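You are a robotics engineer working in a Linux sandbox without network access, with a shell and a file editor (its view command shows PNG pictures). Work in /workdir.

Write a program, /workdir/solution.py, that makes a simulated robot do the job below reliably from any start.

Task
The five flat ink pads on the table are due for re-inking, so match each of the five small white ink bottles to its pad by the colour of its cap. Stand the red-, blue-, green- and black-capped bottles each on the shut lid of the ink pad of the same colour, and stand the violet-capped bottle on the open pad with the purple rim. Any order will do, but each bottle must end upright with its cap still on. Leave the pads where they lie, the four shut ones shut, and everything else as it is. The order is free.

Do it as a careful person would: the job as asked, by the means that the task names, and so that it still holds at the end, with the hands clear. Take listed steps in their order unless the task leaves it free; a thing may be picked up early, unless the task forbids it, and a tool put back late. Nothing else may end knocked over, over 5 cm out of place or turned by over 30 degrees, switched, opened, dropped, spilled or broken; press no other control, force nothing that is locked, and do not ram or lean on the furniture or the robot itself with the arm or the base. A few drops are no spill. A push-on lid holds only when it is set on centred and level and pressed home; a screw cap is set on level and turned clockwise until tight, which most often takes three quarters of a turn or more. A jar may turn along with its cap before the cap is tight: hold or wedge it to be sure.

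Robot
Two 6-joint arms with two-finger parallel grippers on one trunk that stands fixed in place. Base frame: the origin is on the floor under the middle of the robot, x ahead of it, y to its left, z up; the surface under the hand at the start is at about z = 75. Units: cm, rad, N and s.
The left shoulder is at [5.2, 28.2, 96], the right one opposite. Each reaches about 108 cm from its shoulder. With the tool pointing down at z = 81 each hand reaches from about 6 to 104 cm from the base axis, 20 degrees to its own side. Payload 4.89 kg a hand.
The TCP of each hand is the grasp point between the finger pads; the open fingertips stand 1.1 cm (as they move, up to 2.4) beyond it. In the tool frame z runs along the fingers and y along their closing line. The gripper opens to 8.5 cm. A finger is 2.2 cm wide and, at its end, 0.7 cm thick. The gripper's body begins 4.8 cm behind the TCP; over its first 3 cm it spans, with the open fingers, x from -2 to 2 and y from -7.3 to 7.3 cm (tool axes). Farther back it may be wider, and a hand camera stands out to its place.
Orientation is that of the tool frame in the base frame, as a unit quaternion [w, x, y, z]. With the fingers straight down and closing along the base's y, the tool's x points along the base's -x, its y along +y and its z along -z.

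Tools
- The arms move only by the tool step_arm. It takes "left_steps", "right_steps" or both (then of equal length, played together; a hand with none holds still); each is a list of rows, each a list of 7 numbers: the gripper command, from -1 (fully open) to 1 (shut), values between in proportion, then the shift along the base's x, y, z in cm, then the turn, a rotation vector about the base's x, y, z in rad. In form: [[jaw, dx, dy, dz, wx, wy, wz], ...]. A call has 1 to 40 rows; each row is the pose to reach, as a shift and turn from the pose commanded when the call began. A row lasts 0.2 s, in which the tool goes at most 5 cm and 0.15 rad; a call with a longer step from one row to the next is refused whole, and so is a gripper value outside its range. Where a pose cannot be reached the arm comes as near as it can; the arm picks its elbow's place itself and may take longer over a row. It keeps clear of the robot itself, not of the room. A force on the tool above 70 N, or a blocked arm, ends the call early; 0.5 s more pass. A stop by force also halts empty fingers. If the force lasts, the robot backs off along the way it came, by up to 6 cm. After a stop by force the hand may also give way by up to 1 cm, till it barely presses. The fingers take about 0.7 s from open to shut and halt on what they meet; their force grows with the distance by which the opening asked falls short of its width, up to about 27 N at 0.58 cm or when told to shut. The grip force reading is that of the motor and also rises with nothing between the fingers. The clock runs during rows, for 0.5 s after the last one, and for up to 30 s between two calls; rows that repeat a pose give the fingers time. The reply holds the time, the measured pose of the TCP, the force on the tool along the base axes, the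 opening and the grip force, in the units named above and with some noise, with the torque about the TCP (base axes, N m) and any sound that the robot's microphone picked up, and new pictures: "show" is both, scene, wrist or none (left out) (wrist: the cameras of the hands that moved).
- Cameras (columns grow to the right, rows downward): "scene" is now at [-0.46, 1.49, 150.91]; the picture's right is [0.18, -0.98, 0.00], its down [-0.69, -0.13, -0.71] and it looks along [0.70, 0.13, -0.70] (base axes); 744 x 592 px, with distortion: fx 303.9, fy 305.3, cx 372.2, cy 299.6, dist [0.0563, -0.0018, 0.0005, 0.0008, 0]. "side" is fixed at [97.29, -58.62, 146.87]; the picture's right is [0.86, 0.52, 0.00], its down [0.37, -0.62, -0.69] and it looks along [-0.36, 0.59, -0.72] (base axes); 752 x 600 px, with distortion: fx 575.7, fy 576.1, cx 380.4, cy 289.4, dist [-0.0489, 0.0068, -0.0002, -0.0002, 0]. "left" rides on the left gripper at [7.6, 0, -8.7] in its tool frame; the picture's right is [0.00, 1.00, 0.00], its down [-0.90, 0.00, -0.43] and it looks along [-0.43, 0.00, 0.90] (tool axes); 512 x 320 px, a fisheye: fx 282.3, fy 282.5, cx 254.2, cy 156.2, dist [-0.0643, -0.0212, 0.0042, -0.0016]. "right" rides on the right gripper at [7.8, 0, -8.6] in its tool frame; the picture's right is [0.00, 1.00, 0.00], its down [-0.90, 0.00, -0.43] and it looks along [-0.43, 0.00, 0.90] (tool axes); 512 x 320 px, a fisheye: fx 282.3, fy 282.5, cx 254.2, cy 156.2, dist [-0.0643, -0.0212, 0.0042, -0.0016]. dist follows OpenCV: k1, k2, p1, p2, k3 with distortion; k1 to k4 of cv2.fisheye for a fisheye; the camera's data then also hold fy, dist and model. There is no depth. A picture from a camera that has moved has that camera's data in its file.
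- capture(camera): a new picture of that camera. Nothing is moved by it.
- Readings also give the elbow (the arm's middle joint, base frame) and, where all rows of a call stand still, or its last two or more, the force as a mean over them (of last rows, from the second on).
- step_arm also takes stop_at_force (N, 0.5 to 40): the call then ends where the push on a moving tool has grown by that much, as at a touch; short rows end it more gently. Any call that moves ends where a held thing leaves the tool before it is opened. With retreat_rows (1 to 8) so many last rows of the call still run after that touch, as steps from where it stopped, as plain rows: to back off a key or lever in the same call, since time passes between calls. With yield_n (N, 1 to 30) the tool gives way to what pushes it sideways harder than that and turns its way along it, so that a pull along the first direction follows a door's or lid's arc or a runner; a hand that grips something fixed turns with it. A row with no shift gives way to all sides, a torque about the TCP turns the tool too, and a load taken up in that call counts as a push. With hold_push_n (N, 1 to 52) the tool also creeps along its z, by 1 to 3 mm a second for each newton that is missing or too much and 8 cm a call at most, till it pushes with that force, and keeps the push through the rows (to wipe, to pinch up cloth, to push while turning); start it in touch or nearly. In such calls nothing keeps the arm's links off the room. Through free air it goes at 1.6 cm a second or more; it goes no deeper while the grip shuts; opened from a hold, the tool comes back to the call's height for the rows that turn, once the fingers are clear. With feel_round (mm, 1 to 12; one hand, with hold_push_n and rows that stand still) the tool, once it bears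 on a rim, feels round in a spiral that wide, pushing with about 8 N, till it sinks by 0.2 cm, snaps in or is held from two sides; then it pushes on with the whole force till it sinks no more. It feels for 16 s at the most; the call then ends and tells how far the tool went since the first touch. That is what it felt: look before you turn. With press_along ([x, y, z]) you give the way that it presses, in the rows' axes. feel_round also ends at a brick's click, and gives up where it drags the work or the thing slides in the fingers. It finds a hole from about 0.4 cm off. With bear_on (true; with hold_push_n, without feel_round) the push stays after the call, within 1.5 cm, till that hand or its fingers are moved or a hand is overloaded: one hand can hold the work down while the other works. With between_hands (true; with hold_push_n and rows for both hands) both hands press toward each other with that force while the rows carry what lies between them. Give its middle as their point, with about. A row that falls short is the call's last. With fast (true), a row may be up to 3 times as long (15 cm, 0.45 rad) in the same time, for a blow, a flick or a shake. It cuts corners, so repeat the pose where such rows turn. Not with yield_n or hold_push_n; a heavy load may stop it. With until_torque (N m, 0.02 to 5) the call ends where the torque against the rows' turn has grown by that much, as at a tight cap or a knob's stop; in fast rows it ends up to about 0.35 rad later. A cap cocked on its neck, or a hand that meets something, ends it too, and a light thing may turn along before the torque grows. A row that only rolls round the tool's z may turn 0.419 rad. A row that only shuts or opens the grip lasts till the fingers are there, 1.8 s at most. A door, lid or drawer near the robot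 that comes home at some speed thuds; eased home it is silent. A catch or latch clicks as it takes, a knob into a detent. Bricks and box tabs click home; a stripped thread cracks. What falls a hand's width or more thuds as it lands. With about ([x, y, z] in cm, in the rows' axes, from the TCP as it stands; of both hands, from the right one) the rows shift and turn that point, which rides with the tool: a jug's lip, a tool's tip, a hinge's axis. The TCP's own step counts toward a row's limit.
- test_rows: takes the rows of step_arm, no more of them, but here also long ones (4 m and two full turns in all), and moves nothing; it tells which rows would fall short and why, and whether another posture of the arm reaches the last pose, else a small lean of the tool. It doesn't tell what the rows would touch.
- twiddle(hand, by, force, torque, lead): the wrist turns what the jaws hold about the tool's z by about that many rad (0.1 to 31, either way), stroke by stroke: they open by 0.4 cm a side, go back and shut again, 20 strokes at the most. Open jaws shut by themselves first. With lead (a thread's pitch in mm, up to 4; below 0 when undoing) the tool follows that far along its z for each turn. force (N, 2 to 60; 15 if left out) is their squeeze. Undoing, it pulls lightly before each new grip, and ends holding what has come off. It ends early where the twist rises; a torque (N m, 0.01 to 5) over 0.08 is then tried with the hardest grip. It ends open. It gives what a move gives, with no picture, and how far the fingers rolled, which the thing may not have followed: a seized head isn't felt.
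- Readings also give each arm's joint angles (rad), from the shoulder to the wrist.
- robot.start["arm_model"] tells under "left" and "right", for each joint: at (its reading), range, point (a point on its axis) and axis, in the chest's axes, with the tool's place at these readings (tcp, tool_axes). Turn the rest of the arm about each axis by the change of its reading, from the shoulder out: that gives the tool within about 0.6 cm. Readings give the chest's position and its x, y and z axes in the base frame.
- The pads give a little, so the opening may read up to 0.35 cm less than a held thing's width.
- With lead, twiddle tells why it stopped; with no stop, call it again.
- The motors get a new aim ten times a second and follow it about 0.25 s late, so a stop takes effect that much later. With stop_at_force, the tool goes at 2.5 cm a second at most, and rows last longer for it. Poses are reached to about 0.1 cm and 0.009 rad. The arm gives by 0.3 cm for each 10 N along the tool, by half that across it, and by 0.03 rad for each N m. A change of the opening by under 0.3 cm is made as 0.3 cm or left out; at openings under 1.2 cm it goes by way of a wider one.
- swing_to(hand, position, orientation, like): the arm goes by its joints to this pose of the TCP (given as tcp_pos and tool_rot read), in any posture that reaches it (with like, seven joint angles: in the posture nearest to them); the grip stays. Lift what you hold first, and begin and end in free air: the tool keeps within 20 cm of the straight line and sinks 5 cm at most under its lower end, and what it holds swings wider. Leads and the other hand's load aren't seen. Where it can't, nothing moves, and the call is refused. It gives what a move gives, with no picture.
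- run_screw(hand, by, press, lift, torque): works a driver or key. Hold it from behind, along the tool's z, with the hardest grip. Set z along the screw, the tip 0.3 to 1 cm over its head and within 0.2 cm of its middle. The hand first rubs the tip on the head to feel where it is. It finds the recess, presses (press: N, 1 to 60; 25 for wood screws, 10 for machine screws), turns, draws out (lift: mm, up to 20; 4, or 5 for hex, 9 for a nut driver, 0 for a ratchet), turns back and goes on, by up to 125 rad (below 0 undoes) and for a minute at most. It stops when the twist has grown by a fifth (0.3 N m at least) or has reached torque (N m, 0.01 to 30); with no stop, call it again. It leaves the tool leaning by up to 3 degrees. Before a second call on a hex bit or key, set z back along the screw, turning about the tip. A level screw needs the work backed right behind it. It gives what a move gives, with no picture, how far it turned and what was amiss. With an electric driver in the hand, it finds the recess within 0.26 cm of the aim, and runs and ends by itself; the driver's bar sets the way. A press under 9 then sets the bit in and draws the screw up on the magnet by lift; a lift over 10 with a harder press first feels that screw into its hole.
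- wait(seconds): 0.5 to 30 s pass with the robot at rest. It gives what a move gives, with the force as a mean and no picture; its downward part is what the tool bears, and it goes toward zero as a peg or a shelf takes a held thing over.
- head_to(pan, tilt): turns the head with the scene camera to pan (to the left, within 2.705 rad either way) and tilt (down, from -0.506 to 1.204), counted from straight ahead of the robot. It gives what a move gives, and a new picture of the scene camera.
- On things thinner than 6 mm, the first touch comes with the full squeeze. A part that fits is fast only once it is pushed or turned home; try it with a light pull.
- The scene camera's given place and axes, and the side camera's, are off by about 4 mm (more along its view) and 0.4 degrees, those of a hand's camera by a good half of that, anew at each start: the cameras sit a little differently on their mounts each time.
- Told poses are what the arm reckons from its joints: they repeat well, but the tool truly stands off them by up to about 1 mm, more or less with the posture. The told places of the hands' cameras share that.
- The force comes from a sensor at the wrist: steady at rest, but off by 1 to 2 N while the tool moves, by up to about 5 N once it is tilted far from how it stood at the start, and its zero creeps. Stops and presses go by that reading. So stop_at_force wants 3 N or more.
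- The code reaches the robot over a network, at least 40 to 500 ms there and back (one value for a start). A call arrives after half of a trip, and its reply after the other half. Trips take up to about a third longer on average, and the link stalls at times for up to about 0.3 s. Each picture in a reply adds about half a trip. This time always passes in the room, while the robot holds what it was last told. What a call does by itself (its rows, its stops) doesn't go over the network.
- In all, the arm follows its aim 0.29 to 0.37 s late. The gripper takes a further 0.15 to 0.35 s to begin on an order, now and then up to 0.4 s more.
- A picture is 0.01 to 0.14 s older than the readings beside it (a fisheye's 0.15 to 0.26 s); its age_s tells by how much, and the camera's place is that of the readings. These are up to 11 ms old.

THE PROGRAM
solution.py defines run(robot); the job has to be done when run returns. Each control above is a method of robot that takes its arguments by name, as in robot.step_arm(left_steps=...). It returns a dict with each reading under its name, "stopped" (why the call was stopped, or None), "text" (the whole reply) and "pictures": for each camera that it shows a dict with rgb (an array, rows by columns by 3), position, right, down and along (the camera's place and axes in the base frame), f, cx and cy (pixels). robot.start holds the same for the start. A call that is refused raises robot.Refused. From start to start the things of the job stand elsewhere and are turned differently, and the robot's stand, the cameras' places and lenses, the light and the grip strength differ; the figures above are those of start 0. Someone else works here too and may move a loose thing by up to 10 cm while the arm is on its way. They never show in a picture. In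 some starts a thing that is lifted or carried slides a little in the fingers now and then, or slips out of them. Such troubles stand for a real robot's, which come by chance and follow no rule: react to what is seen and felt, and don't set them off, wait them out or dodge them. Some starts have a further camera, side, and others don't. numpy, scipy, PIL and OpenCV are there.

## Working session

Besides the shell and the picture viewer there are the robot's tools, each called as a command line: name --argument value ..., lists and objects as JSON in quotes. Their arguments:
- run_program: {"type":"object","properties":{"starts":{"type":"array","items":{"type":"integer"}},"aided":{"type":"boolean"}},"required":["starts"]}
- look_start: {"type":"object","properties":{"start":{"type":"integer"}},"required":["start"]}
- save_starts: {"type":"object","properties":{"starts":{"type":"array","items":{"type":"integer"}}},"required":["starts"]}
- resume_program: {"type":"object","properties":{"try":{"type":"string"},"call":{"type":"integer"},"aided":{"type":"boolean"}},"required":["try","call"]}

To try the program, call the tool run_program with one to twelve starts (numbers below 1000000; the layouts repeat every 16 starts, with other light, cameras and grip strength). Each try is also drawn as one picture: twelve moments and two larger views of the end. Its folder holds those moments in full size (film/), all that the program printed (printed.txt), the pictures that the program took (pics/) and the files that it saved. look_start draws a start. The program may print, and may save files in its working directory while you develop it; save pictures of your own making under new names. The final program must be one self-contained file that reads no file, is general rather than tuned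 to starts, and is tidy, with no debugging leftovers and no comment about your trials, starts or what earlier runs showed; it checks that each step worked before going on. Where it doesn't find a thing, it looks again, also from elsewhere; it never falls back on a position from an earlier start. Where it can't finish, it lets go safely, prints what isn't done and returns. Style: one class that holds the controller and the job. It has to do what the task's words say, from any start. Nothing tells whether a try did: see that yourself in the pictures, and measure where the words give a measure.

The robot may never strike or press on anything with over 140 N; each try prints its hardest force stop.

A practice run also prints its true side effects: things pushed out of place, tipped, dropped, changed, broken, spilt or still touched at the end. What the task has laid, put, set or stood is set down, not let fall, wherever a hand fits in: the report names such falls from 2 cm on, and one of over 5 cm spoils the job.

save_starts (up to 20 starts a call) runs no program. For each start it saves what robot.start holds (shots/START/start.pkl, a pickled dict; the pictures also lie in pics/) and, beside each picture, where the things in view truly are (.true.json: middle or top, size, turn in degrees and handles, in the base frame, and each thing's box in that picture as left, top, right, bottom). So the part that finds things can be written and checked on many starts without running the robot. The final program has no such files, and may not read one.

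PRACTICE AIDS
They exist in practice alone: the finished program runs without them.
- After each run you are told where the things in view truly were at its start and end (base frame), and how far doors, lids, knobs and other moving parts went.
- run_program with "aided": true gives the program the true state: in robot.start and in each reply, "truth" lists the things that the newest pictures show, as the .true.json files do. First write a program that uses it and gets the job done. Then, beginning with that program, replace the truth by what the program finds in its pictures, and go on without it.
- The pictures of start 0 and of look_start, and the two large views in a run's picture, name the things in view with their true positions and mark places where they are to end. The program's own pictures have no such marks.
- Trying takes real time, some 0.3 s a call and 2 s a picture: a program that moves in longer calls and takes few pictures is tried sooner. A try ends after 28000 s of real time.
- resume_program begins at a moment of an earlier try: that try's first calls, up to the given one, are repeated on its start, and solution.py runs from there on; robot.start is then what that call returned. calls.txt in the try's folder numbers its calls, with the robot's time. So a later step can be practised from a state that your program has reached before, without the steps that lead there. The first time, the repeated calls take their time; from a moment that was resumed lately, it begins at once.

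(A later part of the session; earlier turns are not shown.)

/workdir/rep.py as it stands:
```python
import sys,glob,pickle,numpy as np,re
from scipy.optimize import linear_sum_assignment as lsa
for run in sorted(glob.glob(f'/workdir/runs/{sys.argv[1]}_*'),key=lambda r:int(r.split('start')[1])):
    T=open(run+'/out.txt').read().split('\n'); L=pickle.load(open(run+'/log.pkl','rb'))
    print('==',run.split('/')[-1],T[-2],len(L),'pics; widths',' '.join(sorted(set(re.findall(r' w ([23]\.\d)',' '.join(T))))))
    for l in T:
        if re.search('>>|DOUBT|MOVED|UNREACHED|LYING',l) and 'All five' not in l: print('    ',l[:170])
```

run_program --starts '[41,42,43,44,45,46,47,48]' --aided false

```text
start 41: the program ran to its end; ended at 199 s after 70 calls; force stops 0; side effects: none; picture: runs/012_start41/film.png
truly, at the start (base frame, cm): roll-on pad ink middle [60.0, -10.0, 79.2], turned -90.0 degrees; hinged ink pad middle [69.5, 24.4, 75.6], turned -28.0 degrees; roll-on pad ink middle [60.0, -22.0, 79.2], turned -90.0 degrees; hinged ink pad middle [74.7, 9.4, 75.6], turned 95.0 degrees; roll-on pad ink middle [60.0, 26.0, 79.2], turned -90.0 degrees; hinged ink pad middle [76.7, -8.9, 75.6], turned -29.0 degrees; roll-on pad ink middle [60.0, 14.0, 79.2], turned -90.0 degrees; hinged ink pad middle [62.2, -32.2, 75.6], turned 89.0 degrees; roll-on pad ink middle [60.0, 2.0, 79.2], turned -90.0 degrees; stamp pad middle [89.4, -20.4, 75.7], turned 93.0 degrees; ink bottle cap middle [60.0, 26.0, 82.5], turned -90.0 degrees; ink bottle cap middle [60.0, -22.0, 82.5], turned -90.0 degrees; black ink pad lid middle [62.3, -32.2, 76.4], turned to -0.0 degrees (shut 0.0, open 125.0); red ink pad lid middle [69.5, 24.3, 76.4], turned to -0.0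 degrees (shut 0.0, open 125.0); ink bottle cap middle [60.0, 14.0, 82.5], turned -90.0 degrees; ink bottle cap middle [60.0, -10.0, 82.5], turned -90.0 degrees
truly, at the end (base frame, cm): roll-on pad ink middle [69.5, 24.0, 80.9], turned -62.0 degrees; hinged ink pad middle [69.5, 24.4, 75.6], turned -28.0 degrees; roll-on pad ink middle [74.7, 9.6, 80.9], turned -130.0 degrees; hinged ink pad middle [74.7, 9.4, 75.6], turned 95.0 degrees; roll-on pad ink middle [76.6, -9.1, 80.9], turned -110.0 degrees; hinged ink pad middle [76.7, -8.9, 75.6], turned -29.0 degrees; roll-on pad ink middle [62.0, -32.1, 80.9], turned -126.0 degrees; hinged ink pad middle [62.2, -32.2, 75.6], turned 89.0 degrees; roll-on pad ink middle [89.5, -20.1, 80.4], turned -143.0 degrees; stamp pad middle [89.4, -20.4, 75.7], turned 93.0 degrees; ink bottle cap middle [62.0, -32.1, 84.1], turned -126.0 degrees
truly, parts that move: black ink pad lid turns from 0 (shut) to 125 (open) degrees: -0 at the start, -0 to -0 on the way, -0 at the end; red ink pad lid turns from 0 (shut) to 125 (open) degrees: -0 at the start, -0 to -0 on the way, -0 at the end; blue ink pad lid turns from 0 (shut) to 125 (open) degrees: -0 at the start, -0 to -0 on the way, -0 at the end; green ink pad lid turns from 0 (shut) to 125 (open) degrees: -0 at the start, -0 to -0 on the way, -0 at the end
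All five bottles stand on their pads.

start 42: the program ran to its end; ended at 206 s after 68 calls; force stops 0; side effects: none; picture: runs/012_start42/film.png
truly, at the start (base frame, cm): roll-on pad ink middle [60.0, -10.0, 79.2], turned -90.0 degrees; hinged ink pad middle [69.9, 27.6, 75.6], turned -75.0 degrees; roll-on pad ink middle [60.0, -22.0, 79.2], turned -90.0 degrees; hinged ink pad middle [70.3, 3.9, 75.6], turned 53.0 degrees; roll-on pad ink middle [60.0, 26.0, 79.2], turned -90.0 degrees; hinged ink pad middle [69.2, -11.2, 75.6], turned 3.0 degrees; roll-on pad ink middle [60.0, 14.0, 79.2], turned -90.0 degrees; hinged ink pad middle [65.2, -32.8, 75.6], turned -53.0 degrees; roll-on pad ink middle [60.0, 2.0, 79.2], turned -90.0 degrees; stamp pad middle [91.1, -13.5, 75.7], turned 92.0 degrees; ink bottle cap middle [60.0, -22.0, 82.5], turned -90.0 degrees; ink bottle cap middle [60.0, 14.0, 82.5], turned -90.0 degrees; ink bottle cap middle [60.0, 26.0, 82.5], turned -90.0 degrees; black ink pad lid middle [65.1, -32.9, 76.4], turned to -0.0 degrees (shut 0.0, open 125.0); ink bottle cap middle [60.0, -10.0, 82.5], turned -90.0 degrees; ink bottle cap middle [60.0, 2.0, 82.5], turned -90.0 degrees
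truly, at the end (base frame, cm): roll-on pad ink middle [70.1, 27.3, 80.9], turned -59.0 degrees; hinged ink pad middle [69.9, 27.6, 75.6], turned -75.0 degrees; roll-on pad ink middle [70.4, 3.9, 80.9], turned -104.0 degrees; hinged ink pad middle [70.3, 3.9, 75.6], turned 53.0 degrees; roll-on pad ink middle [69.2, -11.1, 80.9], turned -59.0 degrees; hinged ink pad middle [69.2, -11.2, 75.6], turned 3.0 degrees; roll-on pad ink middle [65.3, -32.8, 80.9], turned -127.0 degrees; hinged ink pad middle [65.2, -32.8, 75.6], turned -53.0 degrees; roll-on pad ink middle [91.2, -13.4, 80.4], turned -139.0 degrees; stamp pad middle [91.1, -13.5, 75.7], turned 92.0 degrees; ink bottle cap middle [65.3, -32.8, 84.1], turned -127.0 degrees
truly, parts that move: black ink pad lid turns from 0 (shut) to 125 (open) degrees: -0 at the start, -0 to -0 on the way, -0 at the end; red ink pad lid turns from 0 (shut) to 125 (open) degrees: -0 at the start, -0 to -0 on the way, -0 at the end; blue ink pad lid turns from 0 (shut) to 125 (open) degrees: -0 at the start, -0 to -0 on the way, -0 at the end; green ink pad lid turns from 0 (shut) to 125 (open) degrees: -0 at the start, -0 to -0 on the way, -0 at the end
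All five bottles stand on their pads.

start 43: the program ran to its end; ended at 185 s after 70 calls; force stops 0; side effects: none; picture: runs/012_start43/film.png
truly, at the start (base frame, cm): roll-on pad ink middle [65.0, -10.0, 79.2], turned -90.0 degrees; hinged ink pad middle [76.0, 27.2, 75.6], turned 19.0 degrees; roll-on pad ink middle [65.0, -22.0, 79.2], turned -90.0 degrees; hinged ink pad middle [83.2, 5.2, 75.6], turned 84.0 degrees; roll-on pad ink middle [65.0, 26.0, 79.2], turned -90.0 degrees; hinged ink pad middle [77.4, -10.5, 75.6], turned 32.0 degrees; roll-on pad ink middle [65.0, 14.0, 79.2], turned -90.0 degrees; hinged ink pad middle [76.0, -34.8, 75.6], turned 142.0 degrees; roll-on pad ink middle [65.0, 2.0, 79.2], turned -90.0 degrees; stamp pad middle [89.6, -15.4, 75.7], turned -92.0 degrees; ink bottle cap middle [65.0, -22.0, 82.5], turned -90.0 degrees; ink bottle cap middle [65.0, 26.0, 82.5], turned -90.0 degrees; ink bottle cap middle [65.0, 14.0, 82.5], turned -90.0 degrees; black ink pad lid middle [76.0, -34.8, 76.4], turned to -0.0 degrees (shut 0.0, open 125.0); ink bottle cap middle [65.0, -10.0, 82.5], turned -90.0 degrees; ink bottle cap middle [65.0, 2.0, 82.5], turned -90.0 degrees
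truly, at the end (base frame, cm): roll-on pad ink middle [75.7, 27.1, 80.9], turned -61.0 degrees; hinged ink pad middle [76.0, 27.2, 75.6], turned 19.0 degrees; roll-on pad ink middle [83.1, 5.4, 80.9], turned -77.0 degrees; hinged ink pad middle [83.2, 5.2, 75.6], turned 84.0 degrees; roll-on pad ink middle [77.1, -10.3, 80.9], turned -87.0 degrees; hinged ink pad middle [77.4, -10.5, 75.6], turned 32.0 degrees; roll-on pad ink middle [75.8, -34.5, 80.9], turned -128.0 degrees; hinged ink pad middle [76.0, -34.8, 75.6], turned 142.0 degrees; roll-on pad ink middle [89.7, -15.0, 80.4], turned -137.0 degrees; stamp pad middle [89.6, -15.4, 75.7], turned -92.0 degrees
truly, parts that move: black ink pad lid turns from 0 (shut) to 125 (open) degrees: -0 at the start, -0 to -0 on the way, -0 at the end; red ink pad lid turns from 0 (shut) to 125 (open) degrees: -0 at the start, -0 to -0 on the way, -0 at the end; blue ink pad lid turns from 0 (shut) to 125 (open) degrees: -0 at the start, -0 to -0 on the way, -0 at the end; green ink pad lid turns from 0 (shut) to 125 (open) degrees: -0 at the start, -0 to -0 on the way, -0 at the end
All five bottles stand on their pads.

start 44: the program ran to its end; ended at 234 s after 76 calls; force stops 0; side effects: none; picture: runs/012_start44/film.png
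truly, at the start (base frame, cm): roll-on pad ink middle [65.0, -10.0, 79.2], turned -90.0 degrees; hinged ink pad middle [75.9, 33.2, 75.6], turned -61.0 degrees; roll-on pad ink middle [65.0, -22.0, 79.2], turned -90.0 degrees; hinged ink pad middle [82.2, 7.6, 75.6], turned -79.0 degrees; roll-on pad ink middle [65.0, 26.0, 79.2], turned -90.0 degrees; hinged ink pad middle [81.0, -6.6, 75.6], turned 88.0 degrees; roll-on pad ink middle [65.0, 14.0, 79.2], turned -90.0 degrees; hinged ink pad middle [76.4, -24.6, 75.6], turned 27.0 degrees; roll-on pad ink middle [65.0, 2.0, 79.2], turned -90.0 degrees; stamp pad middle [99.9, -10.0, 75.7], turned -45.0 degrees; ink bottle cap middle [65.0, 26.0, 82.5], turned -90.0 degrees; ink bottle cap middle [65.0, 14.0, 82.5], turned -90.0 degrees; ink bottle cap middle [65.0, -22.0, 82.5], turned -90.0 degrees; ink bottle cap middle [65.0, -10.0, 82.5], turned -90.0 degrees; ink bottle cap middle [65.0, 2.0, 82.5], turned -90.0 degrees; red ink pad lid middle [75.8, 33.1, 76.4], turned to -0.0 degrees (shut 0.0, open 125.0)
truly, at the end (base frame, cm): roll-on pad ink middle [76.0, 33.5, 80.9], turned -55.0 degrees; hinged ink pad middle [75.9, 33.2, 75.6], turned -61.0 degrees; roll-on pad ink middle [82.4, 7.7, 80.9], turned -83.0 degrees; hinged ink pad middle [82.2, 7.6, 75.6], turned -79.0 degrees; roll-on pad ink middle [81.1, -6.6, 80.9], turned -114.0 degrees; hinged ink pad middle [81.0, -6.6, 75.6], turned 88.0 degrees; roll-on pad ink middle [76.4, -24.6, 80.9], turned -120.0 degrees; hinged ink pad middle [76.4, -24.6, 75.6], turned 27.0 degrees; roll-on pad ink middle [99.6, -9.9, 80.4], turned -136.0 degrees; stamp pad middle [99.9, -10.0, 75.7], turned -45.0 degrees
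truly, parts that move: red ink pad lid turns from 0 (shut) to 125 (open) degrees: -0 at the start, -0 to -0 on the way, -0 at the end; blue ink pad lid turns from 0 (shut) to 125 (open) degrees: -0 at the start, -0 to -0 on the way, -0 at the end; black ink pad lid turns from 0 (shut) to 125 (open) degrees: -0 at the start, -0 to -0 on the way, -0 at the end; green ink pad lid turns from 0 (shut) to 125 (open) degrees: -0 at the start, -0 to -0 on the way, -0 at the end
All five bottles stand on their pads.

start 45: the program ran to its end; ended at 253 s after 92 calls; force stops 0; side effects: none; picture: runs/012_start45/film.png
truly, at the start (base frame, cm): roll-on pad ink middle [55.0, -10.0, 79.2], turned -90.0 degrees; hinged ink pad middle [66.3, 31.5, 75.6], turned 71.0 degrees; roll-on pad ink middle [55.0, -22.0, 79.2], turned -90.0 degrees; hinged ink pad middle [65.3, 9.8, 75.6], turned -3.0 degrees; roll-on pad ink middle [55.0, 26.0, 79.2], turned -90.0 degrees; hinged ink pad middle [66.9, -10.7, 75.6], turned -139.0 degrees; roll-on pad ink middle [55.0, 14.0, 79.2], turned -90.0 degrees; hinged ink pad middle [63.5, -27.7, 75.6], turned 71.0 degrees; roll-on pad ink middle [55.0, 2.0, 79.2], turned -90.0 degrees; stamp pad middle [86.4, -13.2, 75.7], turned 111.0 degrees; red ink pad lid middle [66.4, 31.5, 76.4], turned to -0.0 degrees (shut 0.0, open 125.0); ink bottle cap middle [55.0, 26.0, 82.5], turned -90.0 degrees; ink bottle cap middle [55.0, -22.0, 82.5], turned -90.0 degrees; ink bottle cap middle [55.0, -10.0, 82.5], turned -90.0 degrees; ink bottle cap middle [55.0, 14.0, 82.5], turned -90.0 degrees; black ink pad lid middle [63.6, -27.7, 76.4], turned to -0.0 degrees (shut 0.0, open 125.0)
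truly, at the end (base frame, cm): roll-on pad ink middle [66.2, 31.7, 80.9], turned 129.0 degrees; hinged ink pad middle [66.3, 31.5, 75.6], turned 71.0 degrees; roll-on pad ink middle [65.0, 9.8, 80.9], turned -72.0 degrees; hinged ink pad middle [65.3, 9.8, 75.6], turned -3.0 degrees; roll-on pad ink middle [66.8, -10.5, 80.9], turned -87.0 degrees; hinged ink pad middle [66.9, -10.7, 75.6], turned -139.0 degrees; roll-on pad ink middle [63.5, -27.5, 80.9], turned -128.0 degrees; hinged ink pad middle [63.5, -27.7, 75.6], turned 71.0 degrees; roll-on pad ink middle [86.0, -12.7, 80.4], turned -141.0 degrees; stamp pad middle [86.4, -13.2, 75.7], turned 111.0 degrees; ink bottle cap middle [66.2, 31.7, 84.1], turned 129.0 degrees; ink bottle cap middle [63.5, -27.5, 84.1], turned -128.0 degrees
truly, parts that move: red ink pad lid turns from 0 (shut) to 125 (open) degrees: -0 at the start, -0 to -0 on the way, -0 at the end; black ink pad lid turns from 0 (shut) to 125 (open) degrees: -0 at the start, -0 to -0 on the way, -0 at the end; blue ink pad lid turns from 0 (shut) to 125 (open) degrees: -0 at the start, -0 to -0 on the way, -0 at the end; green ink pad lid turns from 0 (shut) to 125 (open) degrees: -0 at the start, -0 to -0 on the way, -0 at the end
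Setback: the red bottle slipped from the fingers
All five bottles stand on their pads.

start 46: the program ran to its end; ended at 218 s after 70 calls; force stops 0; side effects: none; picture: runs/012_start46/film.png
truly, at the start (base frame, cm): roll-on pad ink middle [65.0, -10.0, 79.2], turned -90.0 degrees; hinged ink pad middle [72.2, 23.7, 75.6], turned -89.0 degrees; roll-on pad ink middle [65.0, -22.0, 79.2], turned -90.0 degrees; hinged ink pad middle [75.6, 8.0, 75.6], turned 125.0 degrees; roll-on pad ink middle [65.0, 26.0, 79.2], turned -90.0 degrees; hinged ink pad middle [81.7, -9.8, 75.6], turned 153.0 degrees; roll-on pad ink middle [65.0, 14.0, 79.2], turned -90.0 degrees; hinged ink pad middle [76.7, -35.7, 75.6], turned 45.0 degrees; roll-on pad ink middle [65.0, 2.0, 79.2], turned -90.0 degrees; stamp pad middle [99.6, -19.6, 75.7], turned -78.0 degrees; ink bottle cap middle [65.0, 26.0, 82.5], turned -90.0 degrees; ink bottle cap middle [65.0, 14.0, 82.5], turned -90.0 degrees; ink bottle cap middle [65.0, -22.0, 82.5], turned -90.0 degrees; red ink pad lid middle [72.1, 23.7, 76.4], turned to -0.0 degrees (shut 0.0, open 125.0); ink bottle cap middle [65.0, -10.0, 82.5], turned -90.0 degrees; ink bottle cap middle [65.0, 2.0, 82.5], turned -90.0 degrees
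truly, at the end (base frame, cm): roll-on pad ink middle [72.3, 23.8, 80.9], turned -64.0 degrees; hinged ink pad middle [72.2, 23.7, 75.6], turned -89.0 degrees; roll-on pad ink middle [75.4, 7.8, 80.9], turned -77.0 degrees; hinged ink pad middle [75.6, 8.0, 75.6], turned 125.0 degrees; roll-on pad ink middle [81.8, -9.8, 80.9], turned -117.0 degrees; hinged ink pad middle [81.7, -9.8, 75.6], turned 153.0 degrees; roll-on pad ink middle [76.9, -35.5, 80.9], turned -129.0 degrees; hinged ink pad middle [76.7, -35.7, 75.6], turned 45.0 degrees; roll-on pad ink middle [99.7, -19.4, 80.4], turned -142.0 degrees; stamp pad middle [99.6, -19.6, 75.7], turned -78.0 degrees
truly, parts that move: red ink pad lid turns from 0 (shut) to 125 (open) degrees: -0 at the start, -0 to -0 on the way, -0 at the end; blue ink pad lid turns from 0 (shut) to 125 (open) degrees: -0 at the start, -0 to -0 on the way, -0 at the end; green ink pad lid turns from 0 (shut) to 125 (open) degrees: -0 at the start, -0 to -0 on the way, -0 at the end; black ink pad lid turns from 0 (shut) to 125 (open) degrees: -0 at the start, -0 to -0 on the way, -0 at the end
All five bottles stand on their pads.

start 47: the program ran to its end; ended at 269 s after 90 calls; force stops 0; side effects: none; picture: runs/012_start47/film.png
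truly, at the start (base frame, cm): roll-on pad ink middle [65.0, -10.0, 79.2], turned -90.0 degrees; hinged ink pad middle [80.7, 34.9, 75.6], turned 153.0 degrees; roll-on pad ink middle [65.0, -22.0, 79.2], turned -90.0 degrees; hinged ink pad middle [80.1, 10.9, 75.6], turned 55.0 degrees; roll-on pad ink middle [65.0, 26.0, 79.2], turned -90.0 degrees; hinged ink pad middle [74.0, -9.4, 75.6], turned 154.0 degrees; roll-on pad ink middle [65.0, 14.0, 79.2], turned -90.0 degrees; hinged ink pad middle [80.6, -23.7, 75.6], turned -34.0 degrees; roll-on pad ink middle [65.0, 2.0, 79.2], turned -90.0 degrees; stamp pad middle [98.2, -13.1, 75.7], turned 16.0 degrees; ink bottle cap middle [65.0, 26.0, 82.5], turned -90.0 degrees; ink bottle cap middle [65.0, 14.0, 82.5], turned -90.0 degrees; ink bottle cap middle [65.0, -22.0, 82.5], turned -90.0 degrees; ink bottle cap middle [65.0, 2.0, 82.5], turned -90.0 degrees; ink bottle cap middle [65.0, -10.0, 82.5], turned -90.0 degrees; red ink pad lid middle [80.7, 35.0, 76.4], turned to -0.0 degrees (shut 0.0, open 125.0)
truly, at the end (base frame, cm): roll-on pad ink middle [80.6, 34.7, 80.9], turned -47.0 degrees; hinged ink pad middle [80.7, 34.9, 75.6], turned 153.0 degrees; roll-on pad ink middle [80.0, 11.0, 80.9], turned -73.0 degrees; hinged ink pad middle [80.1, 10.9, 75.6], turned 55.0 degrees; roll-on pad ink middle [73.9, -9.6, 80.9], turned -28.0 degrees; hinged ink pad middle [74.0, -9.4, 75.6], turned 154.0 degrees; roll-on pad ink middle [80.3, -23.3, 80.9], turned -53.0 degrees; hinged ink pad middle [80.6, -23.7, 75.6], turned -34.0 degrees; roll-on pad ink middle [98.2, -12.8, 80.4], turned -133.0 degrees; stamp pad middle [98.2, -13.1, 75.7], turned 16.0 degrees
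truly, parts that move: red ink pad lid turns from 0 (shut) to 125 (open) degrees: -0 at the start, -0 to -0 on the way, -0 at the end; blue ink pad lid turns from 0 (shut) to 125 (open) degrees: -0 at the start, -0 to -0 on the way, -0 at the end; green ink pad lid turns from 0 (shut) to 125 (open) degrees: -0 at the start, -0 to -0 on the way, -0 at the end; black ink pad lid turns from 0 (shut) to 125 (open) degrees: -0 at the start, -0 to -0 on the way, -0 at the end; phrase stamp wheel turns from 0 (shut) to 270 (open) degrees: 0 at the start, 0 to 0 on the way, 0 at the end
Setback: the black bottle slipped from the fingers
Setback: the black bottle slipped from the fingers
All five bottles stand on their pads.

start 48: the program ran to its end; ended at 207 s after 65 calls; force stops 0; side effects: none; picture: runs/012_start48/film.png
truly, at the start (base frame, cm): roll-on pad ink middle [65.0, -10.0, 79.2], turned -90.0 degrees; hinged ink pad middle [83.7, 31.6, 75.6], turned 63.0 degrees; roll-on pad ink middle [65.0, -22.0, 79.2], turned -90.0 degrees; hinged ink pad middle [75.1, 7.6, 75.6], turned 27.0 degrees; roll-on pad ink middle [65.0, 26.0, 79.2], turned -90.0 degrees; hinged ink pad middle [79.9, -7.0, 75.6], turned 128.0 degrees; roll-on pad ink middle [65.0, 14.0, 79.2], turned -90.0 degrees; hinged ink pad middle [74.8, -29.9, 75.6], turned 108.0 degrees; roll-on pad ink middle [65.0, 2.0, 79.2], turned -90.0 degrees; stamp pad middle [90.6, -20.2, 75.7], turned -86.0 degrees; ink bottle cap middle [65.0, -22.0, 82.5], turned -90.0 degrees; ink bottle cap middle [65.0, 26.0, 82.5], turned -90.0 degrees; ink bottle cap middle [65.0, 14.0, 82.5], turned -90.0 degrees; black ink pad lid middle [74.9, -29.9, 76.4], turned to -0.0 degrees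 (shut 0.0, open 125.0); ink bottle cap middle [65.0, -10.0, 82.5], turned -90.0 degrees; ink bottle cap middle [65.0, 2.0, 82.5], turned -90.0 degrees
truly, at the end (base frame, cm): roll-on pad ink middle [83.8, 31.6, 80.9], turned -56.0 degrees; hinged ink pad middle [83.7, 31.6, 75.6], turned 63.0 degrees; roll-on pad ink middle [74.9, 7.6, 80.9], turned -74.0 degrees; hinged ink pad middle [75.1, 7.6, 75.6], turned 27.0 degrees; roll-on pad ink middle [79.7, -6.8, 80.9], turned -114.0 degrees; hinged ink pad middle [79.9, -7.0, 75.6], turned 128.0 degrees; roll-on pad ink middle [74.6, -29.6, 80.9], turned -124.0 degrees; hinged ink pad middle [74.8, -29.9, 75.6], turned 108.0 degrees; roll-on pad ink middle [90.5, -19.8, 80.4], turned -140.0 degrees; stamp pad middle [90.6, -20.2, 75.7], turned -86.0 degrees
truly, parts that move: black ink pad lid turns from 0 (shut) to 125 (open) degrees: -0 at the start, -0 to -0 on the way, -0 at the end; blue ink pad lid turns from 0 (shut) to 125 (open) degrees: -0 at the start, -0 to -0 on the way, -0 at the end; red ink pad lid turns from 0 (shut) to 125 (open) degrees: -0 at the start, -0 to -0 on the way, -0 at the end; green ink pad lid turns from 0 (shut) to 125 (open) degrees: -0 at the start, -0 to -0 on the way, -0 at the end
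All five bottles stand on their pads.
```

```bash
cd /workdir && python rep.py 012
```

```text
== 012_start41 time 198.5 37 pics; widths 2.9 3.0
== 012_start42 time 205.6 37 pics; widths 2.9 3.0
== 012_start43 time 185.4 36 pics; widths 2.9 3.0
== 012_start44 time 233.8 38 pics; widths 2.7 2.9 3.0
== 012_start45 time 252.5 43 pics; widths 2.9 3.0
     >> Setback: the red bottle slipped from the fingers
      pic 28 travel 0.4s 10 MOVED bottle red [57.03  8.52 79.4   0.    0.  ]->[63.55  0.03 76.5   0.96  1.57]
      plan 1.3s red left [63.38 -0.22 77.54  1.55  0.  ] open 5.2  -> [58. -2.] turn 0.70 lean 0.00 LYING cost 0.9 10.2
      plan 1.2s red left [63.21 -0.53 77.54  1.56  0.  ] open 5.2  -> [58. -2.] turn 0.70 lean 0.00 LYING cost 0.7 10.2
== 012_start46 time 218.3 37 pics; widths 2.9 3.0
== 012_start47 time 268.8 42 pics; widths 2.9
     >> Setback: the black bottle slipped from the fingers
      pic 16 travel 0.4s 10 MOVED bottle black [70.26 -0.04 79.4   0.    0.  ]->[64.53  0.38 76.5   5.27  1.57]
      plan 3.0s black right [64.45  0.56 77.54  1.48  0.  ] open 8.5  -> [67.  4.] turn 0.20 lean 0.00 LYING cost 0.1 10.7
      plan 3.1s black right [64.44  0.39 77.54  1.5   0.  ] open 8.5  -> [67.  4.] turn 0.20 lean 0.00 LYING cost 0.0 10.7
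     >> Setback: the black bottle slipped from the fingers
== 012_start48 time 206.7 34 pics; widths 2.9
```

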